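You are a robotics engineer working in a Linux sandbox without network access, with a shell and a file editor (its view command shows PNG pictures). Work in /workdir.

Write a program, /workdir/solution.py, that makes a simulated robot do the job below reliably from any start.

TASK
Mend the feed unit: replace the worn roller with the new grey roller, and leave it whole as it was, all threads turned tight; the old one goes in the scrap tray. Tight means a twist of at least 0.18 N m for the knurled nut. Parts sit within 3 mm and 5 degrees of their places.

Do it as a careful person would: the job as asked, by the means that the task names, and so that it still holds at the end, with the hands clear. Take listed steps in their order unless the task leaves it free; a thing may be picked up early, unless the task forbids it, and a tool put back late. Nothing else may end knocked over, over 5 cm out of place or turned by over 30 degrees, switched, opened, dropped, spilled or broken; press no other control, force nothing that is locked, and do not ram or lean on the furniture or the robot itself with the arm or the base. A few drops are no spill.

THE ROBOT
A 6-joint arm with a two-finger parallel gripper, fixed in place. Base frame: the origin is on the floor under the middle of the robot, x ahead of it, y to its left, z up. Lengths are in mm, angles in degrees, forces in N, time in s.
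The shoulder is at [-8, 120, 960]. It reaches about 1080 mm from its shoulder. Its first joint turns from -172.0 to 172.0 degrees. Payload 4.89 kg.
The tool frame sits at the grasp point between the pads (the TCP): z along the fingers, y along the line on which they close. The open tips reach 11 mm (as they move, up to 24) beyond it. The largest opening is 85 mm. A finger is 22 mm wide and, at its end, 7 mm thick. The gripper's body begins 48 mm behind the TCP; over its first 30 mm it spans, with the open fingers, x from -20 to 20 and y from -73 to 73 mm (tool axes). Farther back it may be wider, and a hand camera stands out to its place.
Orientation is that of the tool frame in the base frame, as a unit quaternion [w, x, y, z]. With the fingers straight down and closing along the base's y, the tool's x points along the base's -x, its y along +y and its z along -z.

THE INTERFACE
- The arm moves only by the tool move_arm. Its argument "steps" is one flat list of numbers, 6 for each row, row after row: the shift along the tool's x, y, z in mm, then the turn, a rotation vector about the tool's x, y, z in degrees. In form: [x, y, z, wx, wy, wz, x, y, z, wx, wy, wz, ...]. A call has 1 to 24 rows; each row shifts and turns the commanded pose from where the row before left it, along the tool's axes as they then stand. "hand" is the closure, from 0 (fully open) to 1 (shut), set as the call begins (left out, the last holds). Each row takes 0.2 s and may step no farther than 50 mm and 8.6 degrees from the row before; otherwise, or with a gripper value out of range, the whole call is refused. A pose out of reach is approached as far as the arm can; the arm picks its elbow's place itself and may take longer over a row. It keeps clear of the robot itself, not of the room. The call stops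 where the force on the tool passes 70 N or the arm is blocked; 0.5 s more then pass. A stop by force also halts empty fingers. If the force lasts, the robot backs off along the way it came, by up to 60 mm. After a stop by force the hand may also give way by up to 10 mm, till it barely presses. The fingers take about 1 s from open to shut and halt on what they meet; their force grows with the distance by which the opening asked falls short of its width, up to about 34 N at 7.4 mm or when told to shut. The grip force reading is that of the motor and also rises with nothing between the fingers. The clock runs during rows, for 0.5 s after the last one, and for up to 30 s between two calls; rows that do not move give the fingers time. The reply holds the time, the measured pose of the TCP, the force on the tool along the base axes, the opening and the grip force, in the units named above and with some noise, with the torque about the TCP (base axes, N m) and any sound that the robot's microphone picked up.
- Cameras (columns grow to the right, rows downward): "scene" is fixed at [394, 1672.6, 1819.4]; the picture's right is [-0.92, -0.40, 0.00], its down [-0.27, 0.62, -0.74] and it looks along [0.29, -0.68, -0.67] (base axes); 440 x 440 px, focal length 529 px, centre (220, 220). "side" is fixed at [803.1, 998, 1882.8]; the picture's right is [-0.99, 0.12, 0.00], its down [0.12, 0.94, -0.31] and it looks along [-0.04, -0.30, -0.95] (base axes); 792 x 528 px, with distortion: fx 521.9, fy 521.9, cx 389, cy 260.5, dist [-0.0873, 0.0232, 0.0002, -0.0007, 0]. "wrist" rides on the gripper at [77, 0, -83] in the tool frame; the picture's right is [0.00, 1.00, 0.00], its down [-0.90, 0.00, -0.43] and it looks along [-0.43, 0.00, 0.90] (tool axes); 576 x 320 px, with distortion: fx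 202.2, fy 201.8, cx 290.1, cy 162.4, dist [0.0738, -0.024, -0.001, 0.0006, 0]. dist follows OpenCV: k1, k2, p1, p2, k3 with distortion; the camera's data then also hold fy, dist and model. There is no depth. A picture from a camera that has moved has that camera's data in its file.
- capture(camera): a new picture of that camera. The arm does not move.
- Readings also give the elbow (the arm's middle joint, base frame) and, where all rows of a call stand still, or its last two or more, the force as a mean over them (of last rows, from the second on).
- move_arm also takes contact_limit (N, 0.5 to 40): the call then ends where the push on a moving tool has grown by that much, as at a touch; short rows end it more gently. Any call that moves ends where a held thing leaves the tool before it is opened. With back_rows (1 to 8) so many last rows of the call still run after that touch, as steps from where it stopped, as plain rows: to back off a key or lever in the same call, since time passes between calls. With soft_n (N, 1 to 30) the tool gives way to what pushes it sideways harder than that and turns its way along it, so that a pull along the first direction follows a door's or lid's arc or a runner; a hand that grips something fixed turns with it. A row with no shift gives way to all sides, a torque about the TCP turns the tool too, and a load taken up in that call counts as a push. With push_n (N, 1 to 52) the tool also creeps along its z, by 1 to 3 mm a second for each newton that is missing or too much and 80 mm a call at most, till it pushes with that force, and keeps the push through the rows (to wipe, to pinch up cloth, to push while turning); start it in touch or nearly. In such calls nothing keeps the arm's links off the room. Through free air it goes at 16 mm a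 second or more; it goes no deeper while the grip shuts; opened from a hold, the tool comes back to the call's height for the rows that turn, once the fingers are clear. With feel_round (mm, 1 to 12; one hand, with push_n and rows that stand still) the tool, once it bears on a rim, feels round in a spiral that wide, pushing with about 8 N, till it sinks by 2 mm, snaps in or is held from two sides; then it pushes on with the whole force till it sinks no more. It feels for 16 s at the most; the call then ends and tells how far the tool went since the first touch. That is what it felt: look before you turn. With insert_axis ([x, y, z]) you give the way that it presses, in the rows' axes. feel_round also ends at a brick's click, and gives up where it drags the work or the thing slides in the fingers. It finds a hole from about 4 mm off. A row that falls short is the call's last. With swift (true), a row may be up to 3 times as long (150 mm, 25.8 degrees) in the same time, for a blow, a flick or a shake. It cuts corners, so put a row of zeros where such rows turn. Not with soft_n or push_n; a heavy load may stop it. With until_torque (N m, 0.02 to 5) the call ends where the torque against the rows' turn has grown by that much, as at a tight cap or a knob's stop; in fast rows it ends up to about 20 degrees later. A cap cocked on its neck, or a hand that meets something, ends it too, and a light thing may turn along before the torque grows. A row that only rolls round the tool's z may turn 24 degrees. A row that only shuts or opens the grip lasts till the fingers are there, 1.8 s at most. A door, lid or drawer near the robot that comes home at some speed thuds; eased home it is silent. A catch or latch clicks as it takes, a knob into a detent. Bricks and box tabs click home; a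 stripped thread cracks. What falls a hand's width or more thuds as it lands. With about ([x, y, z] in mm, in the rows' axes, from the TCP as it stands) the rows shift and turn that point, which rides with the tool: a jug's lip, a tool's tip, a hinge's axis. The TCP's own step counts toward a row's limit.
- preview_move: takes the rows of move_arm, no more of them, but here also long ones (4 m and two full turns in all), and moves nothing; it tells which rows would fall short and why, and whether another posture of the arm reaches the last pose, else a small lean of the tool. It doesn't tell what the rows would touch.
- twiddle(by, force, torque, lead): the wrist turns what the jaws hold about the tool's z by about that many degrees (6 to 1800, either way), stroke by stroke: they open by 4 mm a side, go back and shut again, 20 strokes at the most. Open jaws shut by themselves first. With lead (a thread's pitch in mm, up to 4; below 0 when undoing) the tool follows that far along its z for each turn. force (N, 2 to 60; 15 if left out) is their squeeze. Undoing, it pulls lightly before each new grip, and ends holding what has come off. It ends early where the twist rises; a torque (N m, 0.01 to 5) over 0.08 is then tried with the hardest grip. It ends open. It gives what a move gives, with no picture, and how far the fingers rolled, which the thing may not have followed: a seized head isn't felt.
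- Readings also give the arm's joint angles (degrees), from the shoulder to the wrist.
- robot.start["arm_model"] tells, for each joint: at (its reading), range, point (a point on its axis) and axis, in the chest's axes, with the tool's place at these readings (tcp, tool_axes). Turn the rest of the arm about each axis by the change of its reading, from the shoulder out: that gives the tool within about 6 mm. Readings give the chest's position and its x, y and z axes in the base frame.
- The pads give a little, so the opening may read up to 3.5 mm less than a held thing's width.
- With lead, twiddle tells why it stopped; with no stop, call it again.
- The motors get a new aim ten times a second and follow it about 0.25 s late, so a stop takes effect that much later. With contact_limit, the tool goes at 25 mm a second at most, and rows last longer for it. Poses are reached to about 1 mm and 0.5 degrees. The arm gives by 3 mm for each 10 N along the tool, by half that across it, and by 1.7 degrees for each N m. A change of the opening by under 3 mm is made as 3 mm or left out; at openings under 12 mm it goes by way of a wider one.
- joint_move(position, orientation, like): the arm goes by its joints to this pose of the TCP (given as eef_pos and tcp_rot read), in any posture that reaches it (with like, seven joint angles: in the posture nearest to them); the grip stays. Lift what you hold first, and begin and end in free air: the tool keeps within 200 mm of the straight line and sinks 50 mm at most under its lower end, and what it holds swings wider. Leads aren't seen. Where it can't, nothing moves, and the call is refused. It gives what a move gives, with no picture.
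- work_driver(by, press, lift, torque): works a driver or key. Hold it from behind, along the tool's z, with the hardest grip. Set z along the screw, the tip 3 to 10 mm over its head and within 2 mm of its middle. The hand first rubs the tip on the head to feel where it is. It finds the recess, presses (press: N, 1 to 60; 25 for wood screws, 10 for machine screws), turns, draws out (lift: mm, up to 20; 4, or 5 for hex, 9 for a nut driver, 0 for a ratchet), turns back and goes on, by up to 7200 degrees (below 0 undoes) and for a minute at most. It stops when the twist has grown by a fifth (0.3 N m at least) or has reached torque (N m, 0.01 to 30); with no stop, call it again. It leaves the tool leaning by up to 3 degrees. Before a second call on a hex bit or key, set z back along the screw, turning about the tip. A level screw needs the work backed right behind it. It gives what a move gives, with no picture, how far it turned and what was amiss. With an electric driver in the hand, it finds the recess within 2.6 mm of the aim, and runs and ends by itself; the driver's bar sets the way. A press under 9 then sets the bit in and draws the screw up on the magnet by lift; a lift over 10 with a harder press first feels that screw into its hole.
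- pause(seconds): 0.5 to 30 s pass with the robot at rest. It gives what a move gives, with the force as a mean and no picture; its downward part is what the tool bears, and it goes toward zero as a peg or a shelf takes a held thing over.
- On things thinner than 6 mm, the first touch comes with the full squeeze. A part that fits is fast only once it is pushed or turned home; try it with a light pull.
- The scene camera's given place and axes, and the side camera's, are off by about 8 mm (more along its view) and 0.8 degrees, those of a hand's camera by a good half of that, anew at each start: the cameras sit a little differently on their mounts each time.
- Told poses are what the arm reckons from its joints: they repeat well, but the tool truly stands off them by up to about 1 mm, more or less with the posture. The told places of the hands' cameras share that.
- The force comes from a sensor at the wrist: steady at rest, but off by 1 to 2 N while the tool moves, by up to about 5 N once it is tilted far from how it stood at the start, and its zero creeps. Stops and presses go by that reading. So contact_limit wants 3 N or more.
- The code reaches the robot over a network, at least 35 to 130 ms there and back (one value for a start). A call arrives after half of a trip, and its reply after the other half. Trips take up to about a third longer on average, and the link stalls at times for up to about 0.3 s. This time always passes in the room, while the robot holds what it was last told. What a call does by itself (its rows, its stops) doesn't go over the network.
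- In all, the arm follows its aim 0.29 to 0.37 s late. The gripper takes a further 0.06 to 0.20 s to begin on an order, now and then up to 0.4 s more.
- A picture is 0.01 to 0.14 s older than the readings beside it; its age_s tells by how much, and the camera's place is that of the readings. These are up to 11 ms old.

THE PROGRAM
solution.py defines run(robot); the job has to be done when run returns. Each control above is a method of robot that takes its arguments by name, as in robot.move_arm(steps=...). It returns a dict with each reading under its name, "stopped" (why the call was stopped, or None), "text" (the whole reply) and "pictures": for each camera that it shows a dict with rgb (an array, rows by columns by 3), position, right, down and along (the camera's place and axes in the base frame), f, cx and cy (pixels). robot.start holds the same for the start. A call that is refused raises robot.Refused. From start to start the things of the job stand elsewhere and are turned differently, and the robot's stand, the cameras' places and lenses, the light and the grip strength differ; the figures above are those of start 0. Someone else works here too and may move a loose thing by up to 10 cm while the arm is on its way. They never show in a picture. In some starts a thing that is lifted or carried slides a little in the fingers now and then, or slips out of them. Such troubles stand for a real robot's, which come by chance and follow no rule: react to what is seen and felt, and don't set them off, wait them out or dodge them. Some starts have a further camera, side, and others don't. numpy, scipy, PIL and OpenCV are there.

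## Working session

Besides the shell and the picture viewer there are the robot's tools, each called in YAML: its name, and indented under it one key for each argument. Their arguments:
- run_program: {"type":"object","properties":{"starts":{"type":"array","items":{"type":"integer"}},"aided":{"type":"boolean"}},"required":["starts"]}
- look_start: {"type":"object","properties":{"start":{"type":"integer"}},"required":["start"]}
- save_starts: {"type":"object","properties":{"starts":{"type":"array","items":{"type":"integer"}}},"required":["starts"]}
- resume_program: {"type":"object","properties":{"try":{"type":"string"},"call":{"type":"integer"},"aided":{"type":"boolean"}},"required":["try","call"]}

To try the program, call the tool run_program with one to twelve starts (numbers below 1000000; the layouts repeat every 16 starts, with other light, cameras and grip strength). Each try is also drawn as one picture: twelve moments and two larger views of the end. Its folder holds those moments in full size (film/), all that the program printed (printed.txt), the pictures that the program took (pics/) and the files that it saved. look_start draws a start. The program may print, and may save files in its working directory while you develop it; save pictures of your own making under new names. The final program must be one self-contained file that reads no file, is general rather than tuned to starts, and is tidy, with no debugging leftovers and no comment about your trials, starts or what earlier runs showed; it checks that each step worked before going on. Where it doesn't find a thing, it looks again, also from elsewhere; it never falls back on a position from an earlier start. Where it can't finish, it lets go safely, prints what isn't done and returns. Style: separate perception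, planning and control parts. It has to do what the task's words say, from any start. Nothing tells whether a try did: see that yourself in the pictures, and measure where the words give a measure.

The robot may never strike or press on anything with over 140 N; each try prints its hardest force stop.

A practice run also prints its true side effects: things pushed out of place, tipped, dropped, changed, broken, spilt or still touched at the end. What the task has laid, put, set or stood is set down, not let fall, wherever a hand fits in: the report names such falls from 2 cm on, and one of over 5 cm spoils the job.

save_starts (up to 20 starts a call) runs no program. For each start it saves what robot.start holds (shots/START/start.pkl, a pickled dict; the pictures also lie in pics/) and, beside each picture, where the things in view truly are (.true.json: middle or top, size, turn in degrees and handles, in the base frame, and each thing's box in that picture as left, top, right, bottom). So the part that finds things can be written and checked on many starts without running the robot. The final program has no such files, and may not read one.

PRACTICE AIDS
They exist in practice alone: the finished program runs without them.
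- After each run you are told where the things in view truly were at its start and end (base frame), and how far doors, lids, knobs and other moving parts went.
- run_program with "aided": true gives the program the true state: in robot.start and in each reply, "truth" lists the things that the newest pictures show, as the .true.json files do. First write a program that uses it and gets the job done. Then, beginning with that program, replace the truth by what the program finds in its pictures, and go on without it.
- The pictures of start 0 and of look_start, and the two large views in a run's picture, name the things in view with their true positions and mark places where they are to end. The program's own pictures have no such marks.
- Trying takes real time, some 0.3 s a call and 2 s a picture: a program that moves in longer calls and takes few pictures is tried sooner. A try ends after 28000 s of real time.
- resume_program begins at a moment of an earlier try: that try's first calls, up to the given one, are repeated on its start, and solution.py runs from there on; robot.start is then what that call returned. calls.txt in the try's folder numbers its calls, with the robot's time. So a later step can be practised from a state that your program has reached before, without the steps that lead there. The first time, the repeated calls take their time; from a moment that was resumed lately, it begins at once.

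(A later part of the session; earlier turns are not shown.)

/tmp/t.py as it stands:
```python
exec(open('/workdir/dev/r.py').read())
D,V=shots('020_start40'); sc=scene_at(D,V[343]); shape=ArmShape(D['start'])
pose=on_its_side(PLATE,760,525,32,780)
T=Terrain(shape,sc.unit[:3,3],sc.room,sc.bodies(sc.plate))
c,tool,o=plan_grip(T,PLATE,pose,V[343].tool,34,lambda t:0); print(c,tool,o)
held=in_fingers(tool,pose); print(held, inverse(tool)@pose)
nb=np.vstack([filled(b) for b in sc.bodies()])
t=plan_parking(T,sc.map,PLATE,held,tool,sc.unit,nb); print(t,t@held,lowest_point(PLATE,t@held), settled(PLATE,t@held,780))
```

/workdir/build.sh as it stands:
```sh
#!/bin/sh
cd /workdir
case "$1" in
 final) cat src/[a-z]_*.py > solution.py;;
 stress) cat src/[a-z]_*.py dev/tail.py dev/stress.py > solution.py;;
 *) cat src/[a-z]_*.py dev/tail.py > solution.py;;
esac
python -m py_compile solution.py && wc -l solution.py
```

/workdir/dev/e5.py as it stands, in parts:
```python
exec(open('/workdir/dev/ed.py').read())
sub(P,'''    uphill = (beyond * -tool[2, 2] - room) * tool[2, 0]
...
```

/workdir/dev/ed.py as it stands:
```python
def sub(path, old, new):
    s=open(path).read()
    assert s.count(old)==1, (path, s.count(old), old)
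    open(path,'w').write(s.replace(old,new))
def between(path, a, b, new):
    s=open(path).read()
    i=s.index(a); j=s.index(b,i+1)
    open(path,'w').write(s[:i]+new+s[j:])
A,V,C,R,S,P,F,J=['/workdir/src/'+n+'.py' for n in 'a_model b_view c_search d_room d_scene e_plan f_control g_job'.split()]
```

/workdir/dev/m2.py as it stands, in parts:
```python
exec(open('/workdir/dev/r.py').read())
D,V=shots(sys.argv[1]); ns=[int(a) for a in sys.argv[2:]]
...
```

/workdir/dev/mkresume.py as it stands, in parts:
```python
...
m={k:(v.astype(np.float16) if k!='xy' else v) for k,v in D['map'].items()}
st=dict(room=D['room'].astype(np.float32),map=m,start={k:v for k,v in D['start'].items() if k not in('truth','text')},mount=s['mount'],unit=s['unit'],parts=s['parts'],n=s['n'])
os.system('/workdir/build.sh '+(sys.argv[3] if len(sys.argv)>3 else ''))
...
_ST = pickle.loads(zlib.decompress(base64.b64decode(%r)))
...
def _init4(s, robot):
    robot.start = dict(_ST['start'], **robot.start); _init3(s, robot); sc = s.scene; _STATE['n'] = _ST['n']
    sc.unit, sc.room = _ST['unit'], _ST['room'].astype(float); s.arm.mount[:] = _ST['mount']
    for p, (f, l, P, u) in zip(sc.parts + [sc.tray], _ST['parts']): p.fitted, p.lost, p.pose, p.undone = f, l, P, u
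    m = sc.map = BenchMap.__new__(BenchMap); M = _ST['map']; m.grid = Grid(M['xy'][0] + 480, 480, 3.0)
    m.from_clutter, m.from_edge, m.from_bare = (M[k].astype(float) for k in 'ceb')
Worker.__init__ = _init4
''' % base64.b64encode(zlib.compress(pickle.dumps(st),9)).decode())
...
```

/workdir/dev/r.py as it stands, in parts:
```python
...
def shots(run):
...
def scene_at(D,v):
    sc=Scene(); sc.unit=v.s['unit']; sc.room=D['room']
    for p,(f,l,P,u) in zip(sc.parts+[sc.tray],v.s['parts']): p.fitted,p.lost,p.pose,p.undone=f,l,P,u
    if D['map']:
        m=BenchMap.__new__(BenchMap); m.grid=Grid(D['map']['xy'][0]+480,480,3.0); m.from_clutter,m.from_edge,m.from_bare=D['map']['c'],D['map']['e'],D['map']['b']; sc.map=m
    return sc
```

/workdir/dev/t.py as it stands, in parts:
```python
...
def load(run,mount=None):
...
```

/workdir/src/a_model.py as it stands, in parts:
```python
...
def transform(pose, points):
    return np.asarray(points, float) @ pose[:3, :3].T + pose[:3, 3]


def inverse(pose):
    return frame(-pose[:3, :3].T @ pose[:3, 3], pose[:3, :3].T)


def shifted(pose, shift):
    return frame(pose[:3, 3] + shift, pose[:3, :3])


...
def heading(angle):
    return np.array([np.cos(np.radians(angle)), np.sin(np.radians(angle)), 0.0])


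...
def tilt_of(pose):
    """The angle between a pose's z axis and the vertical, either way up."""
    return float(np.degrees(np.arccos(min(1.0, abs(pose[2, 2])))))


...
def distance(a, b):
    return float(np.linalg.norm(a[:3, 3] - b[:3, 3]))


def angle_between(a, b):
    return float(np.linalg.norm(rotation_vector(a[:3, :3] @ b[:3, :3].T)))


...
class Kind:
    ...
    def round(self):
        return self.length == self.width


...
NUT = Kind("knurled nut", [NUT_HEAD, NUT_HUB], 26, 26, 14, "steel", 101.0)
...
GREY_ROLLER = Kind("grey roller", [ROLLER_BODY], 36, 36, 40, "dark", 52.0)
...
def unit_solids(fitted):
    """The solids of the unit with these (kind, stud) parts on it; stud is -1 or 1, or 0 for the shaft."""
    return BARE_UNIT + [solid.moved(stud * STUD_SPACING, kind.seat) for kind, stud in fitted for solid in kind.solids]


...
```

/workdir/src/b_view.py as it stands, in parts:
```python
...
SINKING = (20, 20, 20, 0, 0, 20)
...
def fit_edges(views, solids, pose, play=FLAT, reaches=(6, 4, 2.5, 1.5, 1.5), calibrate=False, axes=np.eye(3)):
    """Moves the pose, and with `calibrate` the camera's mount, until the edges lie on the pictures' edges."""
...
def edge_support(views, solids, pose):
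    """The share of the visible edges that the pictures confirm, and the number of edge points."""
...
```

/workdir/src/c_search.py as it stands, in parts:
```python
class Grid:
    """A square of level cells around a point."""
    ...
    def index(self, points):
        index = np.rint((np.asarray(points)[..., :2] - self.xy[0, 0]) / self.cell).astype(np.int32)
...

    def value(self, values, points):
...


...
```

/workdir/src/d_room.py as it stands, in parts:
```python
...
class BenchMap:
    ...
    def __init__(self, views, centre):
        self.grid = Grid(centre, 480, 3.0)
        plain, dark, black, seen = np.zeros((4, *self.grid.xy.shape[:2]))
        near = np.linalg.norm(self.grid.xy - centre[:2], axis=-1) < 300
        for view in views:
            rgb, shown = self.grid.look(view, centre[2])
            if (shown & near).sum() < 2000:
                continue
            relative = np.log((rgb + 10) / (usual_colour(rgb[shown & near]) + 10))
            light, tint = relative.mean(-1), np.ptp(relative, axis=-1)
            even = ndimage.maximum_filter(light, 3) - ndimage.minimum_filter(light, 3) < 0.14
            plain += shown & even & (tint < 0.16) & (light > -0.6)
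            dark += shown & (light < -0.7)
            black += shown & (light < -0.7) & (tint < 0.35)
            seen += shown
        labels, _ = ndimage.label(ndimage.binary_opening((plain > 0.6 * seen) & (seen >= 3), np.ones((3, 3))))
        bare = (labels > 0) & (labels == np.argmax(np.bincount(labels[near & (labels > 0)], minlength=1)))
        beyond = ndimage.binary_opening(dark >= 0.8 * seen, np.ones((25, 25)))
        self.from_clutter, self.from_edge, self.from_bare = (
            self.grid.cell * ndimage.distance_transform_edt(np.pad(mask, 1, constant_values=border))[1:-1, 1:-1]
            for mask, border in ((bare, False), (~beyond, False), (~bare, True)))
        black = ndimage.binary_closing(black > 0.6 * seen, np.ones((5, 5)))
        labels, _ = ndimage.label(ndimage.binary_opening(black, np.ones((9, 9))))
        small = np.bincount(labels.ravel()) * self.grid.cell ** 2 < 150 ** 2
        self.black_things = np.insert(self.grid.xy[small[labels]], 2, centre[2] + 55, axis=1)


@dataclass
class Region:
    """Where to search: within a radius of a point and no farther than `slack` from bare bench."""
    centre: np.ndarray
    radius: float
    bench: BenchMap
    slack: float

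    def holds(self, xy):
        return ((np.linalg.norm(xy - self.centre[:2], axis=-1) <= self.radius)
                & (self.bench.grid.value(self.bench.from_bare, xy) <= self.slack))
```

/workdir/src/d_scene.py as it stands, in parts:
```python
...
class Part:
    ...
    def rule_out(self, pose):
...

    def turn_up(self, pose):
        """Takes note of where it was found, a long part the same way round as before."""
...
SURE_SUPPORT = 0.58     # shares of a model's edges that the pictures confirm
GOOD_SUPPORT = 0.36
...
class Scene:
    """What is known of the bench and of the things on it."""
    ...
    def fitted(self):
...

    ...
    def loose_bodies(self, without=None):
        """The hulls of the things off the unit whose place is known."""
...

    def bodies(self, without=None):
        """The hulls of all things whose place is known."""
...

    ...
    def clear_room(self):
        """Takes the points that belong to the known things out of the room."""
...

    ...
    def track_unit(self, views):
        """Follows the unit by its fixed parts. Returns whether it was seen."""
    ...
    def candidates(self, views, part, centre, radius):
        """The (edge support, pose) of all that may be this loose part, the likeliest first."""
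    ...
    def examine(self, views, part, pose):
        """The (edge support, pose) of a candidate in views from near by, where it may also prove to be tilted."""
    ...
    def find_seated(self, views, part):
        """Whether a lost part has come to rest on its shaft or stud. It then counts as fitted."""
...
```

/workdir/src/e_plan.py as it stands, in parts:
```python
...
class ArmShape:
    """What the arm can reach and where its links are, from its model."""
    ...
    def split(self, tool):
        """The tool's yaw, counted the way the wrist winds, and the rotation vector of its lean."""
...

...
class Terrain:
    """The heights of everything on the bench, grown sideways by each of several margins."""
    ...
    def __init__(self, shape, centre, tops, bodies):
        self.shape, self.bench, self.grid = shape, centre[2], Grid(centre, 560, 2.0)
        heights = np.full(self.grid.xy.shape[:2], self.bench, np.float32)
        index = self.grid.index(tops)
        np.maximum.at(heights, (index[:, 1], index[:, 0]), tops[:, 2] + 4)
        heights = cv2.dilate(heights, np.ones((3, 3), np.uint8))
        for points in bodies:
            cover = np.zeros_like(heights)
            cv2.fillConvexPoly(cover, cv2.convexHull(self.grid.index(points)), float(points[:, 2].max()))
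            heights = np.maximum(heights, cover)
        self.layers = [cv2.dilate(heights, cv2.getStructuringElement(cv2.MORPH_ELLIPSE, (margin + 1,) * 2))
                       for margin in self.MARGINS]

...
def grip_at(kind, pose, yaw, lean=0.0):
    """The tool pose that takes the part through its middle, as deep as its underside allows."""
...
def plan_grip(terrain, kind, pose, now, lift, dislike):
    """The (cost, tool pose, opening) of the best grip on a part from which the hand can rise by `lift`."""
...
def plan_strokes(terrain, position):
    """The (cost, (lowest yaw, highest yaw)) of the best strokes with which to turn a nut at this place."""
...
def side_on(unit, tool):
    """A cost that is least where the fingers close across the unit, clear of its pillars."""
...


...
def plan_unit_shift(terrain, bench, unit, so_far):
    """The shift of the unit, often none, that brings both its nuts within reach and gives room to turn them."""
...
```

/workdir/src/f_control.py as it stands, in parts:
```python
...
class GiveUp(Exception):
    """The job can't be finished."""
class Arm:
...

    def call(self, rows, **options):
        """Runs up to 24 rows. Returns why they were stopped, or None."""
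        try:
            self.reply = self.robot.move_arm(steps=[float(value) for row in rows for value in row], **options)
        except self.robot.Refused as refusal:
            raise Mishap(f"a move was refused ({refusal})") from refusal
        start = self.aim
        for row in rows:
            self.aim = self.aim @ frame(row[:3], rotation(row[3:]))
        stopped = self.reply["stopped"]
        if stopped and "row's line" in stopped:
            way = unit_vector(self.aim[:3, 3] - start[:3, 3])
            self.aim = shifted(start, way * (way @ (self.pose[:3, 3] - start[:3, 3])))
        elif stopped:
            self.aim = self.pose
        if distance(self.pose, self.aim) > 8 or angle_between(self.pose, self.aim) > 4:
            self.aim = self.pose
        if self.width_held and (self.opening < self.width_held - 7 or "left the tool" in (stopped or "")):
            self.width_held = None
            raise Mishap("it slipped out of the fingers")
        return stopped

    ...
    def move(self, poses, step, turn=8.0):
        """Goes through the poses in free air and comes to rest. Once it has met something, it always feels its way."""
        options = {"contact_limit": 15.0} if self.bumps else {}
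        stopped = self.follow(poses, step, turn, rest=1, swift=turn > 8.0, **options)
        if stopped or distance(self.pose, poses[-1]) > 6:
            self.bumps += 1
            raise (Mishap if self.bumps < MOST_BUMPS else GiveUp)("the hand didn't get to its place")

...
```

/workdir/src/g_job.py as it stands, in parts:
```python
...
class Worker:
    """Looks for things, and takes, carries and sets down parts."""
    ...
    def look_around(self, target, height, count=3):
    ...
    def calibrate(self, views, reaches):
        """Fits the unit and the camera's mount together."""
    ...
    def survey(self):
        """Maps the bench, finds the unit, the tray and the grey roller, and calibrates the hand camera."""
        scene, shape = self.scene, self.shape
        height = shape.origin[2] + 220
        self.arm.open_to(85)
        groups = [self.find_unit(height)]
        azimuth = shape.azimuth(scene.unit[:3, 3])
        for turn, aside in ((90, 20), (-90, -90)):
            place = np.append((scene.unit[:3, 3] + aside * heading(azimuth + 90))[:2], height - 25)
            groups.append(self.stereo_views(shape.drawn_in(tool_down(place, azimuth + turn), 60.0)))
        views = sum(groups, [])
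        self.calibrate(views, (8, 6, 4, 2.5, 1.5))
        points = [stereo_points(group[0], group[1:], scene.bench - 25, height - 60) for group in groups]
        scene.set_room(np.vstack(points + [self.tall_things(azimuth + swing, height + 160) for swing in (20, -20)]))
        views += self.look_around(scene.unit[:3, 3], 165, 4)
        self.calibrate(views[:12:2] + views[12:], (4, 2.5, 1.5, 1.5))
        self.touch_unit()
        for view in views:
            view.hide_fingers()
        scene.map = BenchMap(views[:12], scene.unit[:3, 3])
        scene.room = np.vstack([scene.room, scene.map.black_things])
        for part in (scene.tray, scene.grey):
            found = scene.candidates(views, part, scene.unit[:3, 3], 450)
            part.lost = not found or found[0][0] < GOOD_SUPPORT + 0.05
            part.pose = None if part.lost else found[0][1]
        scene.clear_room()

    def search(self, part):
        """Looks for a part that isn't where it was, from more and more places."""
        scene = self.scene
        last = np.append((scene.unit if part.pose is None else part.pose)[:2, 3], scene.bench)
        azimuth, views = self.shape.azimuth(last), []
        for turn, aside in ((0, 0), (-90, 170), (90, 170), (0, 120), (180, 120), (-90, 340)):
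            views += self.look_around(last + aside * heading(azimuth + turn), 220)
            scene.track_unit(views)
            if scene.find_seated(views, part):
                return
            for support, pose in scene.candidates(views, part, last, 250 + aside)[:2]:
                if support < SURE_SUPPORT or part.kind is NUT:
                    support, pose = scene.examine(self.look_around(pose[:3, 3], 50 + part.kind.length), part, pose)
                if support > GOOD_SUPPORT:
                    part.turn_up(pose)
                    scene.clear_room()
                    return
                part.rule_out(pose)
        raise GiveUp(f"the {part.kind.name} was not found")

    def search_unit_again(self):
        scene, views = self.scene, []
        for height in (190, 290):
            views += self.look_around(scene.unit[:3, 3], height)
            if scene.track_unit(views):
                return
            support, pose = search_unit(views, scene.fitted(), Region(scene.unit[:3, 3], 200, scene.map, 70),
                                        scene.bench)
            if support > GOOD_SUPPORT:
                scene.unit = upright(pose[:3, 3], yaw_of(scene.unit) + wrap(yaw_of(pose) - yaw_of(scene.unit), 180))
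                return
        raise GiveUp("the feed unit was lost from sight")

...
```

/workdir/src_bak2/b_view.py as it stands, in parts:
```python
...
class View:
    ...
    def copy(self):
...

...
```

View /workdir/dev/v.png

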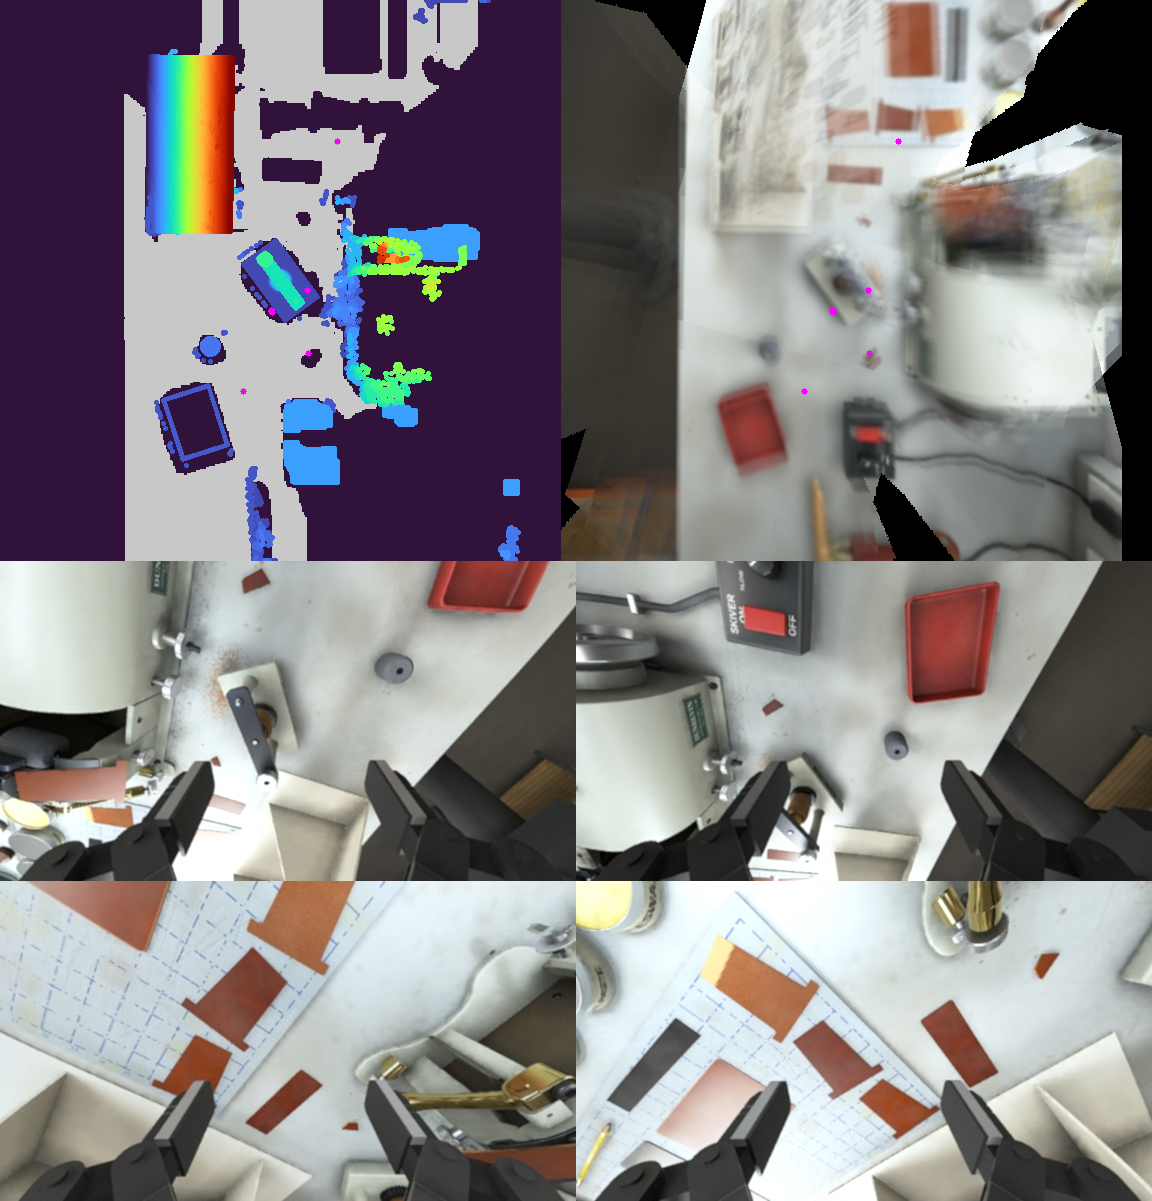

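```bash
cd /workdir; python - <<'EOF'
from PIL import Image
import glob,numpy as np
S=sorted(glob.glob('/workdir/runs/022_start103/film/*'))
ims=[Image.open(f).convert('RGB') for f in (S[0],S[-3],S[-2],S[-1])]
w,h=ims[0].size; print(w,h); x0=(w-h)/2; box=(int(x0+h*.3),int(h*.45),int(x0+h*.95),int(h*.95))
ims=[np.array(i.crop(box).resize((520,400),Image.LANCZOS)) for i in ims]
Image.fromarray(np.vstack([np.hstack(ims[:2]),np.hstack(ims[2:])])).save('/workdir/dev/v2.png')
EOF
```

```text
640 400
```

View /workdir/dev/v2.png

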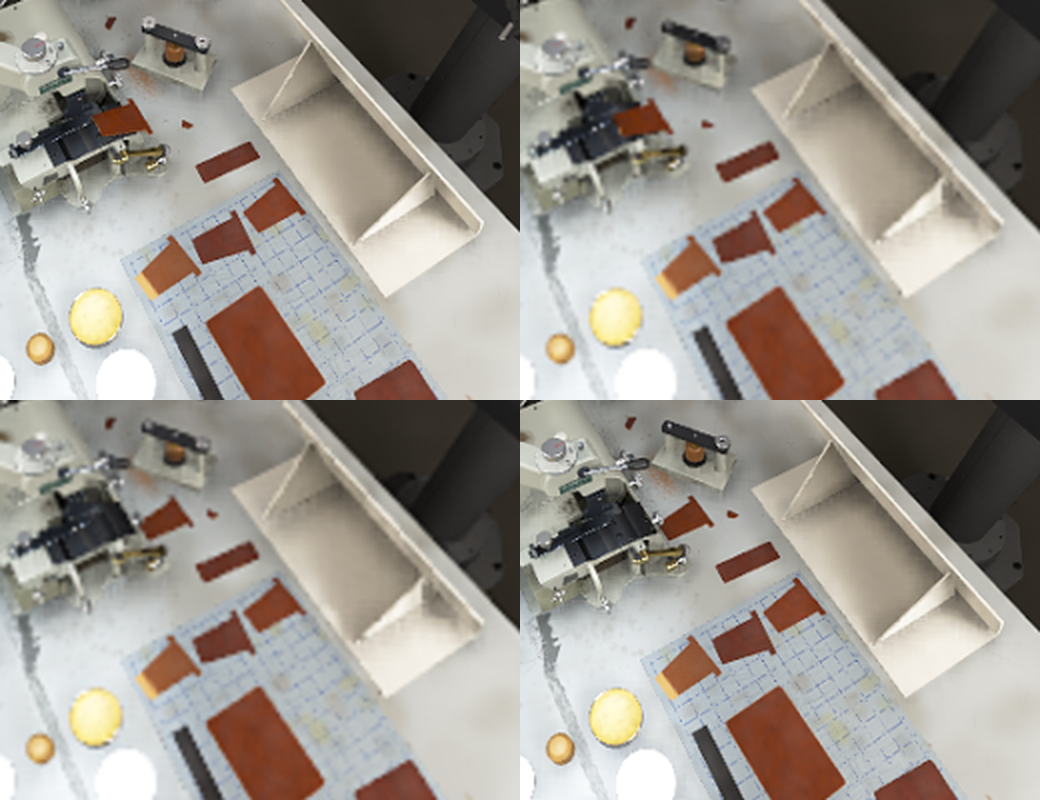

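```bash
cd /workdir; grep -n 'calibrate\|! \|> survey' runs/022_start100/log.txt | sed 's/  */ /g' | cut -c1-220 | head; echo; grep -h '= calibrate' runs/022_*/log.txt | awk '{print $NF}' | tr '\n' ' '; echo; python - <<'EOF'
import glob,re,numpy as np
T={};Fa={}
for f in sorted(glob.glob('/workdir/runs/0[12]*/log.txt')):
    for l in open(f):
        if '= candidates' in l and int(l.split()[0])>60:
            k=re.search(r'candidates (\w+ [a-z]+)',l).group(1)
            for s,e in re.findall(r"\('([\d.]+)', '[^']*', 'err \[([^\]]*)\]",l):
                e=np.linalg.norm(np.array(e.split(),float)[:2])
                (T if e<12 else Fa).setdefault(k,[]).append(float(s))
for k in T: print(k,'true',len(T[k]),np.sort(T[k])[:14],'\n    false',len(Fa.get(k,[])),np.sort(Fa.get(k,[0]))[::-1][:14])
EOF
grep -h 'slipped' runs/022_*/log.txt | grep -c 'take_off\|! fit\|! scrap'; for s in 97 99; do grep -B6 -A1 '! \(take_off\|fit\|scrap\) Mishap' runs/022_start$s/log.txt | grep 'left the\|! take_off\|! fit' | sed 's/  */ /g' | cut -c1-150; grep '= candidates' runs/022_start$s/log.txt | tail -n +3| sed 's/  */ /g' | cut -c1-150; done
```

```text
1: 0 0.0 > survey 
20: 26 29.0 ! calibrate Mishap("the views of the unit don't agree")
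21: 26 29.0 ! survey Mishap("the views of the unit don't agree")
24: 27 34.0 > survey 
43: 53 60.7 = calibrate [592.4 500.0 779.8 y149.2 t0.0] [10.02, -1.83, -1.05, 0.42, 0.21, -0.01] 0.22/591 0.33/2657 0.60/624 0.17/654 0.22/662 0.20/251 0.23/595 0.66/2711 cpu 1.7
65: 77 95.8 = calibrate [592.6 499.9 779.3 y149.1 t0.0] [9.43, -2.53, -0.37, 0.37, 0.27, 0.06] 0.66/2734 cpu 1.1

1.7 1.1 2.1 1.2 1.8 1.4 1.9 1.2 1.7 1.4 1.9 1.2 1.8 1.5 1.8 1.3 
brass bush true 40 [0.4  0.53 0.56 0.58 0.59 0.59 0.61 0.67 0.68 0.68 0.68 0.68 0.68 0.69] 
    false 4 [0.28 0.27 0.25 0.25]
grey roller true 8 [0.27 0.57 0.71 0.71 0.71 0.76 0.77 0.82] 
    false 5 [0.3  0.29 0.28 0.26 0.26]
knurled nut true 82 [0.26 0.29 0.31 0.32 0.35 0.39 0.4  0.4  0.4  0.43 0.43 0.43 0.45 0.45] 
    false 128 [0.55 0.47 0.47 0.45 0.43 0.41 0.41 0.41 0.41 0.41 0.4  0.39 0.39 0.39]
bridge plate true 42 [0.27 0.34 0.5  0.58 0.62 0.63 0.65 0.65 0.66 0.66 0.66 0.66 0.67 0.69] 
    false 64 [0.64 0.55 0.51 0.51 0.5  0.49 0.49 0.49 0.49 0.48 0.48 0.48 0.47 0.47]
worn roller true 3 [0.51 0.56 0.66] 
    false 3 [0.32 0.27 0.26]
5
 237 398.8 . 7 {'contact_limit': 9.0} [605.1, 444.6, 854.9] y90 t0.2 F [0.5, 0.8, -0.5] Mz 0.0 o 0.0 S 7: the held thing left the tool; the commanded 
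 237 398.8 ! fit Mishap('it slipped out of the fingers')
 295 478.7 . 13 {'swift': False} [549.7, 511.5, 922.1] y-27 t0.3 F [0.7, 0.8, 0.1] Mz 0.01 o 0.0 S 9: the held thing left the tool; the commanded pose
 295 478.7 ! fit Mishap('it slipped out of the fingers')
 327 523.4 ! fit Mishap('the knurled nut is not where it was')
 246 412.3 = candidates grey roller [('0.80', '[597.0 441.6 799.6 y0.0 t0.0]', ''), ('0.49', '[443.4 350.2 797.6 y44.5 t90.0]', ''), ('0.33', '[814.9 
 304 492.2 = candidates bridge plate [('0.74', '[595.0 547.5 784.1 y144.4 t0.0]', '')] cpu 1.0
 335 534.8 = candidates knurled nut-1 [('0.70', '[548.9 614.3 786.6 y0.0 t0.0]', ''), ('0.31', '[597.7 820.9 792.6 y8.6 t90.0]', '')] cpu 13.6
 119 201.1 . 3 {'swift': False} [584.2, 447.8, 924.2] y119 t0.1 F [-0.5, 0.9, -1.1] Mz -0.02 o 0.0 S 3: the held thing left the tool; the commanded po
 119 201.1 ! take_off Mishap('it slipped out of the fingers')
 292 496.8 . 13 {'swift': False} [576.7, 475.3, 920.7] y136 t0.1 F [-0.3, 0.6, 0.4] Mz 0.01 o 0.0 S 11: the held thing left the tool; the commanded po
 292 496.8 ! fit Mishap('it slipped out of the fingers')
 301 510.0 = candidates brass bush [('0.83', '[591.9 415.2 786.1 y0.0 t0.0]', '')] cpu 1.1
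 314 539.7 = candidates brass bush [('0.83', '[597.2 382.4 786.1 y0.0 t0.0]', '')] cpu 0.9
```

```bash
cd /workdir; cat > dev/c1.py <<'EOF'
exec(open('/workdir/dev/r.py').read())
rng=np.random.default_rng(0)
S={'old':[(8,6,4,2.5,1.5)],'long':[(8,8,6,6,4,4,2.5,1.5)],'wide':[(14,12,10,8,6,4,2.5,1.5)],'wide2':[(12,12,8,8,6,6,4,4,2.5,1.5)]}
res={k:[] for k in S}
for run in sys.argv[1:]:
    D,V=shots(run); L=list(V.values()); true=L[-1].s['mount']; unit=L[30].s['unit']; views=L[:12]
    solids=unit_solids(Scene().fitted())
    for trial in range(4):
        a=rng.uniform(0,360); off=np.zeros(6) if trial==0 else true-np.append(heading(a)*(9+2*trial),[0,0,0])
        for k,rr in S.items():
            m=off.copy()
            for v in views: v.mount=m
            u=fit_edges(views[:3],solids,shifted(unit,views[0].told[:3,:3]@(m-true)[:3]),SINKING,(8,6,4,2.5,1.5))
            for r in rr: u=fit_edges(views,solids,u,SINKING,r,calibrate=True)
            res[k].append(edge_support(views,solids,u)[0])
for k in S: print(k,np.array(res[k]))
EOF
python dev/c1.py 022_start100 022_start97 022_start101 022_start103
```

```text
old [0.32 0.67 0.38 0.38 0.62 0.62 0.35 0.33 0.62 0.62 0.62 0.3  0.55 0.3  0.25 0.28]
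long [0.34 0.67 0.38 0.38 0.62 0.62 0.62 0.33 0.62 0.62 0.62 0.31 0.55 0.55 0.26 0.28]
wide [0.67 0.67 0.67 0.67 0.62 0.62 0.62 0.62 0.62 0.62 0.62 0.62 0.55 0.55 0.54 0.55]
wide2 [0.67 0.67 0.67 0.67 0.62 0.62 0.62 0.62 0.62 0.62 0.62 0.62 0.54 0.55 0.55 0.28]
```

```bash
cd /workdir; cat > /tmp/e.py <<'EOF'
exec(open('/workdir/dev/ed.py').read())
sub(J,'self.calibrate(views, (8, 6, 4, 2.5, 1.5))','self.calibrate(views, (14, 12, 10, 8, 6, 4, 2.5, 1.5))')
sub(R,'''        self.black_things = np.insert(self.grid.xy[small[labels]], 2, centre[2] + 55, axis=1)
''','''        self.black_things = np.insert(self.grid.xy[small[labels]], 2, centre[2] + 55, axis=1)

    def bulk(self, tops, bodies, bench):
        """Points over the bulky things among these tops, whose blank faces can't be measured.

        Such a thing is taken to rise steeply from wherever bare bench or one of the known bodies ends.
        """
        known = np.zeros(self.from_bare.shape, np.uint8)
        for body in bodies:
            cv2.fillConvexPoly(known, cv2.convexHull(self.grid.index(body)), 1)
        from_open = np.minimum(self.from_bare, self.grid.cell * ndimage.distance_transform_edt(known == 0) - 25)
        from_wide = self.grid.cell * ndimage.distance_transform_edt((from_open < 40) | (self.from_edge < 40))
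        labels, _ = ndimage.label((from_wide <= 45) & (from_open > 0))
        tops = tops[tops[:, 2] > bench + 60]
        tall = np.bincount(self.grid.value(labels, tops), minlength=labels.max() + 1) >= 40
        cells = (labels > 0) & tall[labels] & (cKDTree(tops[:, :2]).query(self.grid.xy)[0] < 160)
        return np.column_stack([self.grid.xy[cells], bench + np.minimum(4 * from_open[cells], 190)])
''')
EOF
python /tmp/e.py
cat > dev/m3.py <<'EOF'
exec(open('/workdir/dev/r.py').read())
out=[]
for run in sys.argv[1:]:
    D,V=shots(run); v=[w for w in V.values() if w.s['parts'][-1][2] is not None][0]; sc=scene_at(D,v); shape=ArmShape(D['start'])
    t0=time.time(); b=sc.map.bulk(sc.room,sc.bodies(),sc.bench); print(run,len(b),len(sc.room),'%.2f'%(time.time()-t0))
    T=Terrain(shape,sc.unit[:3,3],np.vstack([sc.room,b]),sc.bodies()); T0=Terrain(shape,sc.unit[:3,3],sc.room,sc.bodies())
    h=cv2.applyColorMap(np.clip((T.layers[0]-sc.bench)*0.9,0,255).astype(np.uint8),cv2.COLORMAP_TURBO)[...,::-1].copy()
    bare=sc.map.grid.value(sc.map.from_bare,T.grid.xy)==0
    h[bare&(T.layers[0]<=sc.bench+1)]=(200,200,200)
    new=T.layers[0]>T0.layers[0]+1; h[new]=h[new]*0.6+100
    out.append(cv2.resize(h[::-1][70:-70,70:-70],(320,320),interpolation=cv2.INTER_AREA))
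while len(out)%4: out.append(out[0]*0)
Image.fromarray(np.vstack([np.hstack(out[i:i+4]) for i in range(0,len(out),4)])).save('/workdir/dev/v.png')
EOF
python dev/m3.py 022_start96 022_start97 022_start98 022_start99 022_start101 022_start102 022_start103 020_start40 020_start41 020_start45 020_start47 020_start36
```

```text
022_start96 11052 11541 0.08
022_start97 13414 10689 0.09
022_start98 23243 13307 0.08
022_start99 21766 12984 0.09
022_start101 22410 12410 0.08
022_start102 26658 14563 0.08
022_start103 25804 12608 0.09
020_start40 22662 12568 0.08
020_start41 29702 13949 0.10
020_start45 21052 12696 0.07
020_start47 20053 9977 0.08
020_start36 19866 13085 0.08
```

View /workdir/dev/v.png

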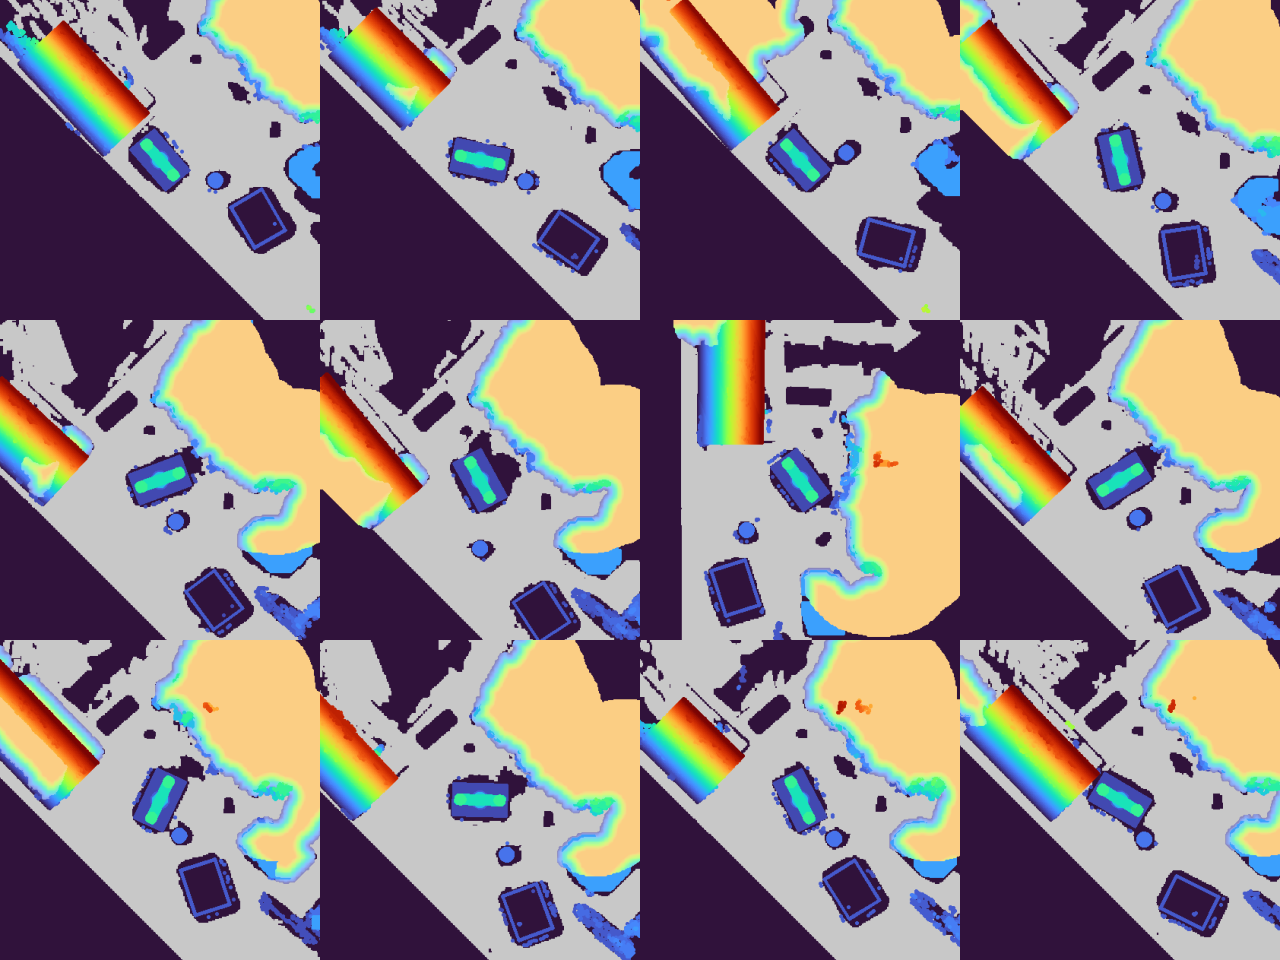

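```bash
cd /workdir; cat > /tmp/e.py <<'EOF'
exec(open('/workdir/dev/ed.py').read())
sub(J,'''            part.pose = None if part.lost else found[0][1]
        scene.clear_room()
''','''            part.pose = None if part.lost else found[0][1]
        scene.room = np.vstack([scene.room, scene.map.bulk(scene.room, scene.bodies(), scene.bench)])
        scene.clear_room()
''')
between(J,'    def search(self, part):','    def search_unit_again','''    def follow_up(self, part, candidates):
        """Looks closely at what may be a lost part. Returns whether it was found."""
        for support, pose in candidates:
            if support < SURE_SUPPORT or part.kind is NUT:
                support, pose = self.scene.examine(self.look_around(pose[:3, 3], 50 + part.kind.length), part, pose)
            if support > GOOD_SUPPORT:
                part.turn_up(pose)
                self.scene.clear_room()
                return True
            part.rule_out(pose)
        return False

    def search(self, part):
        """Looks for a part that isn't where it was, from more and more places. Faint signs are followed last."""
        scene = self.scene
        last = np.append((scene.unit if part.pose is None else part.pose)[:2, 3], scene.bench)
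        azimuth, views = self.shape.azimuth(last), []
        for turn, aside in ((0, 0), (-90, 170), (90, 170), (0, 120), (180, 120), (-90, 340)):
            views += self.look_around(last + aside * heading(azimuth + turn), 220)
            scene.track_unit(views)
            if scene.find_seated(views, part):
                return
            found = scene.candidates(views, part, last, 250 + aside)
            if self.follow_up(part, [item for item in found[:3] if item[0] > GOOD_SUPPORT]):
                return
        if not self.follow_up(part, scene.candidates(views, part, last, 600)[:8]):
            raise GiveUp(f"the {part.kind.name} was not found")

''')
sub(F,'''        if distance(self.pose, self.aim) > 8 or angle_between(self.pose, self.aim) > 4:
            self.aim = self.pose
        if self.width_held''','''        self.trust_pose(8, 4)
        if self.width_held''')
sub(F,'''    def call(self, rows, **options):''','''    def trust_pose(self, offset, angle):
        """Takes the measured pose for the commanded one where they differ by more than this with no load to bend the arm."""
        differ = distance(self.pose, self.aim) > offset or angle_between(self.pose, self.aim) > angle
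        if differ and np.linalg.norm(self.reply["force"]) < 10:
            self.aim = self.pose

    def call(self, rows, **options):''')
sub(F,'''"""Takes the measured pose for the commanded one where they differ by more than this with no load to bend the arm."""''','''"""Takes the measured pose for the commanded one where they differ by this much under no load."""''')
sub(F,'''swift=turn > 8.0, **options)
''','''swift=turn > 8.0, **options)
        self.trust_pose(3.5, 1.5)
''')
sub(R,'Grid(centre, 480, 3.0)','Grid(centre, 570, 3.0)')
sub(P,'Grid(centre, 560, 2.0)','Grid(centre, 640, 2.0)')
sub('/workdir/dev/r.py',"m.grid=Grid(D['map']['xy'][0]+480,480,3.0)","half=round((D['map']['xy'][1,0]-D['map']['xy'][0,0])/2); m.grid=Grid(D['map']['xy'][0]+half,half,3.0)")
sub('/workdir/dev/mkresume.py',"m.grid = Grid(M['xy'][0] + 480, 480, 3.0)","half = round((M['xy'][1, 0] - M['xy'][0, 0]) / 2); m.grid = Grid(M['xy'][0] + half, half, 3.0)")
EOF
python /tmp/e.py; awk 'length>120' src/*.py; cat dev/k2.py; cat dev/s4.py | head -50
```

```text
exec(open('/workdir/dev/r.py').read())
for run in sys.argv[1:]:
    D,V=shots(run); v=[v for v in V.values() if 'touch' in v.tag][0]; v2=[v for v in V.values() if 'unscrew' in v.tag or 'slide' in v.tag][0]; sc=scene_at(D,v2); sh=ArmShape(D['start'])
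    t0=time.time(); b=boards(sc.room,sc.bench); t1=time.time()
    L=[t for s in D['shots'] for t in s['truth'] or [] if t['name']=='feed unit leaflet']
    txt=''
    if L and len(b):
        p=transform(inverse(upright(np.array(L[0]['centre'])*[1,1,0]+[0,0,780],L[0]['yaw'])),b); txt='%s %s'%(p.min(0).round(),p.max(0).round())
    sc.room=np.vstack([sc.room,b]); sc.clear_room()
    T=Terrain(sh,sc.unit[:3,3],sc.room[sc.room[:,2]>sc.bench+35],sc.loose_bodies())
    S=lambda s:[(round(c),round(y[1]-y[0])) for c,y in (plan_strokes(T,grip_at(NUT,sc.seat(n),0)[:3,3]+s) for n in sc.nuts)]
    t2=time.time(); s=plan_unit_shift(T,sc.map,sc.unit,np.zeros(3)); t3=time.time()
    TT=Terrain(sh,sc.unit[:3,3],sc.room,sc.bodies()); tc=plan_touch(TT,[sc.seat(n)[:3,3]+UP*7 for n in sc.nuts],v.tool)
    print(run,len(b),txt,'%.2f'%(t1-t0),'stay',S(0),'shift',s.round(),S(s),'%.1fs'%(t3-t2),'touch',tc[:3,3].round(),round(TT.cost(shifted(tc,UP*8),hand_points(0))))
exec(open('/workdir/dev/r.py').read())
import multiprocessing as mp
def cases(run):
    D,V=shots(run); L=list(V.values()); groups=[]; cur=[]
    for v in L:
        if v.tag.startswith('search') or v.tag.startswith('inspect'): cur.append(v)
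        elif cur: groups.append(cur); cur=[]
    if cur: groups.append(cur)
    return D,L,groups
def test(run):
    out=[]
    try: D,L,groups=cases(run)
    except Exception: return out
    done=set()
    def one(views,sc,i,centre,radius,label):
        part=(sc.parts+[sc.tray])[i]
        T={(t['name'],tuple(t['centre'])):t for v in views for t in (v.truth or []) if t['name']==part.kind.name and 'centre' in t}
        if part is sc.tray: T={0:dict(centre=np.array(t['top'])+[0,0,10],tilt=0) for v in views for t in (v.truth or []) if t['name']=='scrap'}
        others=[sc.place(o) for o in sc.parts if o is not part and sc.place(o) is not None]
        T=[t for t in T.values() if all(np.linalg.norm(o[:3,3]-t['centre'])>8 for o in others)]
        if not T: return
        t=T[0]; p=np.array(t['centre'])
        if (i,tuple(p)) in done and not part.lost: return
        if np.linalg.norm(p[:2]-centre[:2])>radius or not seeing(views,p,1): return
        done.add((i,tuple(p))); was=part.lost; part.lost=True; t0=time.time()
        c=sc.candidates(views,part,centre,radius); part.lost=was
        true=[(k,s,P) for k,(s,P) in enumerate(c) if np.linalg.norm(P[:3,3]-p)<8]; false=[(s,P) for s,P in c if np.linalg.norm(P[:3,3]-p)>=20]
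        a='MISS' if not true else '%s rank %d sup %.2f err %.1f up %.0f'%('ok ' if true[0][0]==0 else 'LOW',true[0][0],true[0][1],np.linalg.norm(true[0][2][:3,3]-p),off_upright(part.kind,true[0][2]))
        out.append('%s %s %-7s %s tilt %s seen %d: %s | false %s %.0fs'%(run.split('/')[-1][1:].replace('start',''),label,part.kind.name[:7],p.astype(int),t['tilt'],len(seeing(views,p,99)),a,' '.join('%.2f@%d'%(s,sc.map.grid.value(sc.map.from_bare,P[:3,3])) for s,P in false[:2]),time.time()-t0))
    sv=[v for v in L if v.tag.startswith('survey')][:16]; nxt=[v for v in L if not v.tag.startswith('survey')]
    if nxt and 'survey' in sys.argv:
        sc=scene_at(D,nxt[0])
        for v in sv: v.mount=nxt[0].mount; v.hide_fingers()
        sc.grey.pose=None; one(sv,sc,6,sc.unit[:3,3],450,'survey'); one(sv,sc,1,sc.unit[:3,3],450,'survey')
    if 'search' in sys.argv:
      for g in groups:
        sc=scene_at(D,g[0]); views=g[:3]; centre=views[0].tool[:3,3]
        for i,part in enumerate(sc.parts):
            if not part.fitted: one(views,sc,i,centre,250,str(g[0].n))
    return out
if __name__=='__main__':
    with mp.Pool(2) as pool:
        R=sum(pool.map(test,sorted(glob.glob('/workdir/runs/01[3-9]_*')),1),[])
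    open('/workdir/dev/s4.txt','w').write('\n'.join(R)+'\n')
    good=[r for r in R if ': ok' in r and float(r.split('sup ')[1][:4])>0.55]
    print(len(good),'plain of',len(R)); print('\n'.join(r for r in R if r not in good))
    print('highest false',sorted([r.split('false ')[1].split()[0] for r in R if '@' in r])[-12:])
```

```bash
cd /workdir; cat > dev/k6.py <<'EOF'
exec(open('/workdir/dev/r.py').read())
for run in sys.argv[1:]:
    D,V=shots(run); v2=[v for v in V.values() if 'unscrew' in v.tag or 'slide' in v.tag][0]; sc=scene_at(D,v2); sh=ArmShape(D['start']); out=[]
    for k in (0,1):
        if k: sc.room=np.vstack([sc.room,sc.map.bulk(sc.room,sc.bodies(),sc.bench)]); sc.clear_room()
        T=Terrain(sh,sc.unit[:3,3],sc.room[sc.room[:,2]>sc.bench+35],sc.loose_bodies())
        s=plan_unit_shift(T,sc.map,sc.unit,np.zeros(3))
        S=[(round(c),round(y[1]-y[0])) for c,y in (plan_strokes(T,grip_at(NUT,sc.seat(n),0)[:3,3]+s) for n in sc.nuts)]
        u=sc.unit; sc.unit=shifted(u,s); c=[]
        for n in sc.nuts: n.fitted=False
        for p in (sc.plate,sc.bush,sc.worn):
            seat=sc.seat(p); c.append(round(plan_grip(Terrain(sh,sc.unit[:3,3],sc.room,sc.bodies(p)),p.kind,seat,v2.tool,60,lambda tool: 10*side_on(seat,tool)+300*tilt_of(tool))[0])); p.fitted=False
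        for p in (sc.plate,sc.bush,sc.worn,*sc.nuts): p.fitted=True
        sc.unit=u
        c.append(round(plan_grip(Terrain(sh,sc.unit[:3,3],sc.room,sc.bodies(sc.grey)),GREY_ROLLER,sc.grey.pose,v2.tool,65,lambda t:0)[0]))
        out.append('%s %s %s'%(s[:2].round(),S,c))
    print(run,out[0],'| same' if out[0]==out[1] else '| '+out[1])
EOF
python dev/k6.py 022_start{96,97,98,99,100,101,102,103} 020_start{40,41,45,47} 019_start{42,43} 017_start46 $(cd runs; ls -d *start44 | tail -1)
```

```text
022_start96 [ 12. -21.] [(0, 180), (4, 180)] [3, 15, 5, 3] | same
022_start97 [0. 0.] [(0, 180), (0, 180)] [4, 19, 8, 47] | same
022_start98 [0. 0.] [(0, 180), (3, 180)] [5, 18, 9, 0] | same
022_start99 [0. 0.] [(0, 180), (0, 180)] [4, 22, 11, 2] | same
022_start100 [ 43. -12.] [(0, 180), (17, 180)] [3, 15, 5, 56] | same
022_start101 [-19. -19.] [(0, 180), (0, 180)] [3, 4, 3, 14] | same
022_start102 [-4. -4.] [(0, 180), (0, 180)] [3, 16, 6, 0] | same
022_start103 [0. 0.] [(0, 180), (13, 150)] [3, 20, 11, 15] | same
020_start40 [-14. -23.] [(3, 180), (0, 180)] [3, 16, 6, 1] | same
020_start41 [0. 0.] [(0, 180), (0, 180)] [4, 23, 13, 1] | same
020_start45 [-10.  -6.] [(0, 180), (0, 180)] [3, 17, 6, 2] | same
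020_start47 [0. 0.] [(0, 180), (0, 180)] [5, 21, 10, 1] | same
019_start42 [0. 0.] [(0, 180), (0, 180)] [4, 16, 11, 13] | same
019_start43 [0. 0.] [(0, 180), (0, 180)] [4, 25, 13, 29] | same
017_start46 [0. 0.] [(0, 180), (0, 180)] [5, 21, 11, 0] | same
016_start44 [0. 0.] [(0, 180), (0, 180)] [4, 8, 7, 1] | same
```

```bash
cd /workdir; cat > /tmp/e.py <<'EOF'
exec(open('/workdir/dev/ed.py').read())
M='/workdir/dev/mkresume.py'
sub(M,"n=s['n'])","n=s['n'],eye=s['pic']['position'],reading={k:s['reading'][k] for k in ('eef_pos','tcp_rot')},bulk=len(D['room'])<18000)")
sub(M,"Worker.__init__ = _init4","""    s.arm.reply = _ST['reading']; s.arm.eye = transform(inverse(s.arm.pose), _ST['eye']); s.arm.reply = robot.start
    if _ST['bulk']: sc.room = np.vstack([sc.room, m.bulk(sc.room, sc.bodies(), sc.bench)]); sc.clear_room()
Worker.__init__ = _init4""")
EOF
python /tmp/e.py; python dev/mkresume.py 022_start103 127; sed -n 125,128p runs/022_start103/calls.txt
```

```text
2387 solution.py
332068
125 201.4 s move_arm
126 203.2 s move_arm
127 203.2 s capture
128 205.9 s move_arm
```

resume_program:
  try: "022_start103"
  call: 127
  aided: true

```text
start 103: the program ran to its end; ended at 415 s after 44 calls; force stops 0; side effects: none; picture: runs/023_start103/film.png
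truly, at the start (base frame, mm): feed unit middle [838.0, -195.0, 831.0], turned -54.0 degrees; drive gear middle [838.0, -195.0, 807.0], turned -54.0 degrees; grey roller middle [698.0, -326.0, 800.0], turned 80.0 degrees; bridge plate middle [838.0, -195.0, 869.0], turned -54.0 degrees; knurled nut middle [807.0, -153.0, 881.0], turned -54.0 degrees; knurled nut middle [868.0, -237.0, 881.0], turned -54.0 degrees; worn roller middle [838.0, -195.0, 832.0], turned -54.0 degrees; scrap top [668.0, -477.0, 784.0], turned -72.0 degrees; feed unit leaflet middle [679.0, 116.0, 913.0], turned -90.0 degrees; brown leather middle [814.0, 128.0, 784.0], turned to -0.0 degrees (shut 0.0, open 80.0); tan leather pocket middle [845.0, 130.0, 784.0], turned -86.0 degrees
truly, at the end (base frame, mm): feed unit middle [838.0, -195.0, 831.0], turned -54.0 degrees; drive gear middle [838.0, -195.0, 807.0], turned -54.0 degrees; grey roller middle [698.0, -326.0, 800.0], turned 80.0 degrees; brass bush middle [838.0, -195.0, 858.0], turned -54.0 degrees; bridge plate middle [838.0, -195.0, 869.0], turned -54.0 degrees; knurled nut middle [807.0, -153.0, 881.0], turned -54.0 degrees; knurled nut middle [816.0, -676.0, 793.0], turned 90.0 degrees; worn roller middle [838.0, -195.0, 832.0], turned -54.0 degrees; scrap top [668.0, -477.0, 784.0], turned -72.0 degrees; scrap tray middle [668.0, -477.0, 794.0], turned -72.0 degrees; speed dial middle [880.0, -524.0, 834.0], turned to -45.0 degrees (shut -45.0, open 45.0); skiver switch middle [882.0, -473.0, 831.0], turned to 9.0 degrees (shut 9.0, open -9.0); bench brush middle [819.0, -723.0, 798.0], turned -90.0 degrees; burnishing wheel middle [980.0, -658.0, 875.0], turned to 0.0 degrees (shut 0.0, open 360.0); burnisher switch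 middle [895.0, -750.0, 817.0], turned to 9.0 degrees (shut 9.0, open -9.0)
truly, parts that move: brown leather turns from 0 (shut) to 80 (open) degrees: -0 at the start, -0 to 0.6 on the way, 0.6 at the end; foot lift lever turns from 0 (shut) to 60 (open) degrees: -0 at the start, -0 to -0 on the way, -0 at the end; thickness dial turns from -60 (shut) to 120 (open) degrees: 0 at the start, 0 to 0 on the way, 0 at the end; presser foot slides from 0 (shut) to 8 (open) mm: 0.4 at the start, 0.4 to 0.4 on the way, 0.4 at the end; brown leather turns from 0 (shut) to 80 (open) degrees: 0.6 at the start, 0.6 to 0.6 on the way, 0.6 at the end; brown leather turns from 0 (shut) to 80 (open) degrees: -0.5 at the start, -0.5 to -0.5 on the way, -0.5 at the end; emery roller turns from 0 (shut) to 360 (open) degrees: 0 at the start, 0 to 0 on the way, 0 at the end; wide knurled knob turns from -180 (shut) to 180 (open) degrees: 0 at the start, 0 to 0 on the way, 0 at the end
Stopped, since the knurled nut was not found. Not done: the worn roller is not in the tray; a grey roller is not fitted; a knurled nut is not fitted.
sim 415 real 318 cpu 165 calls 171
```

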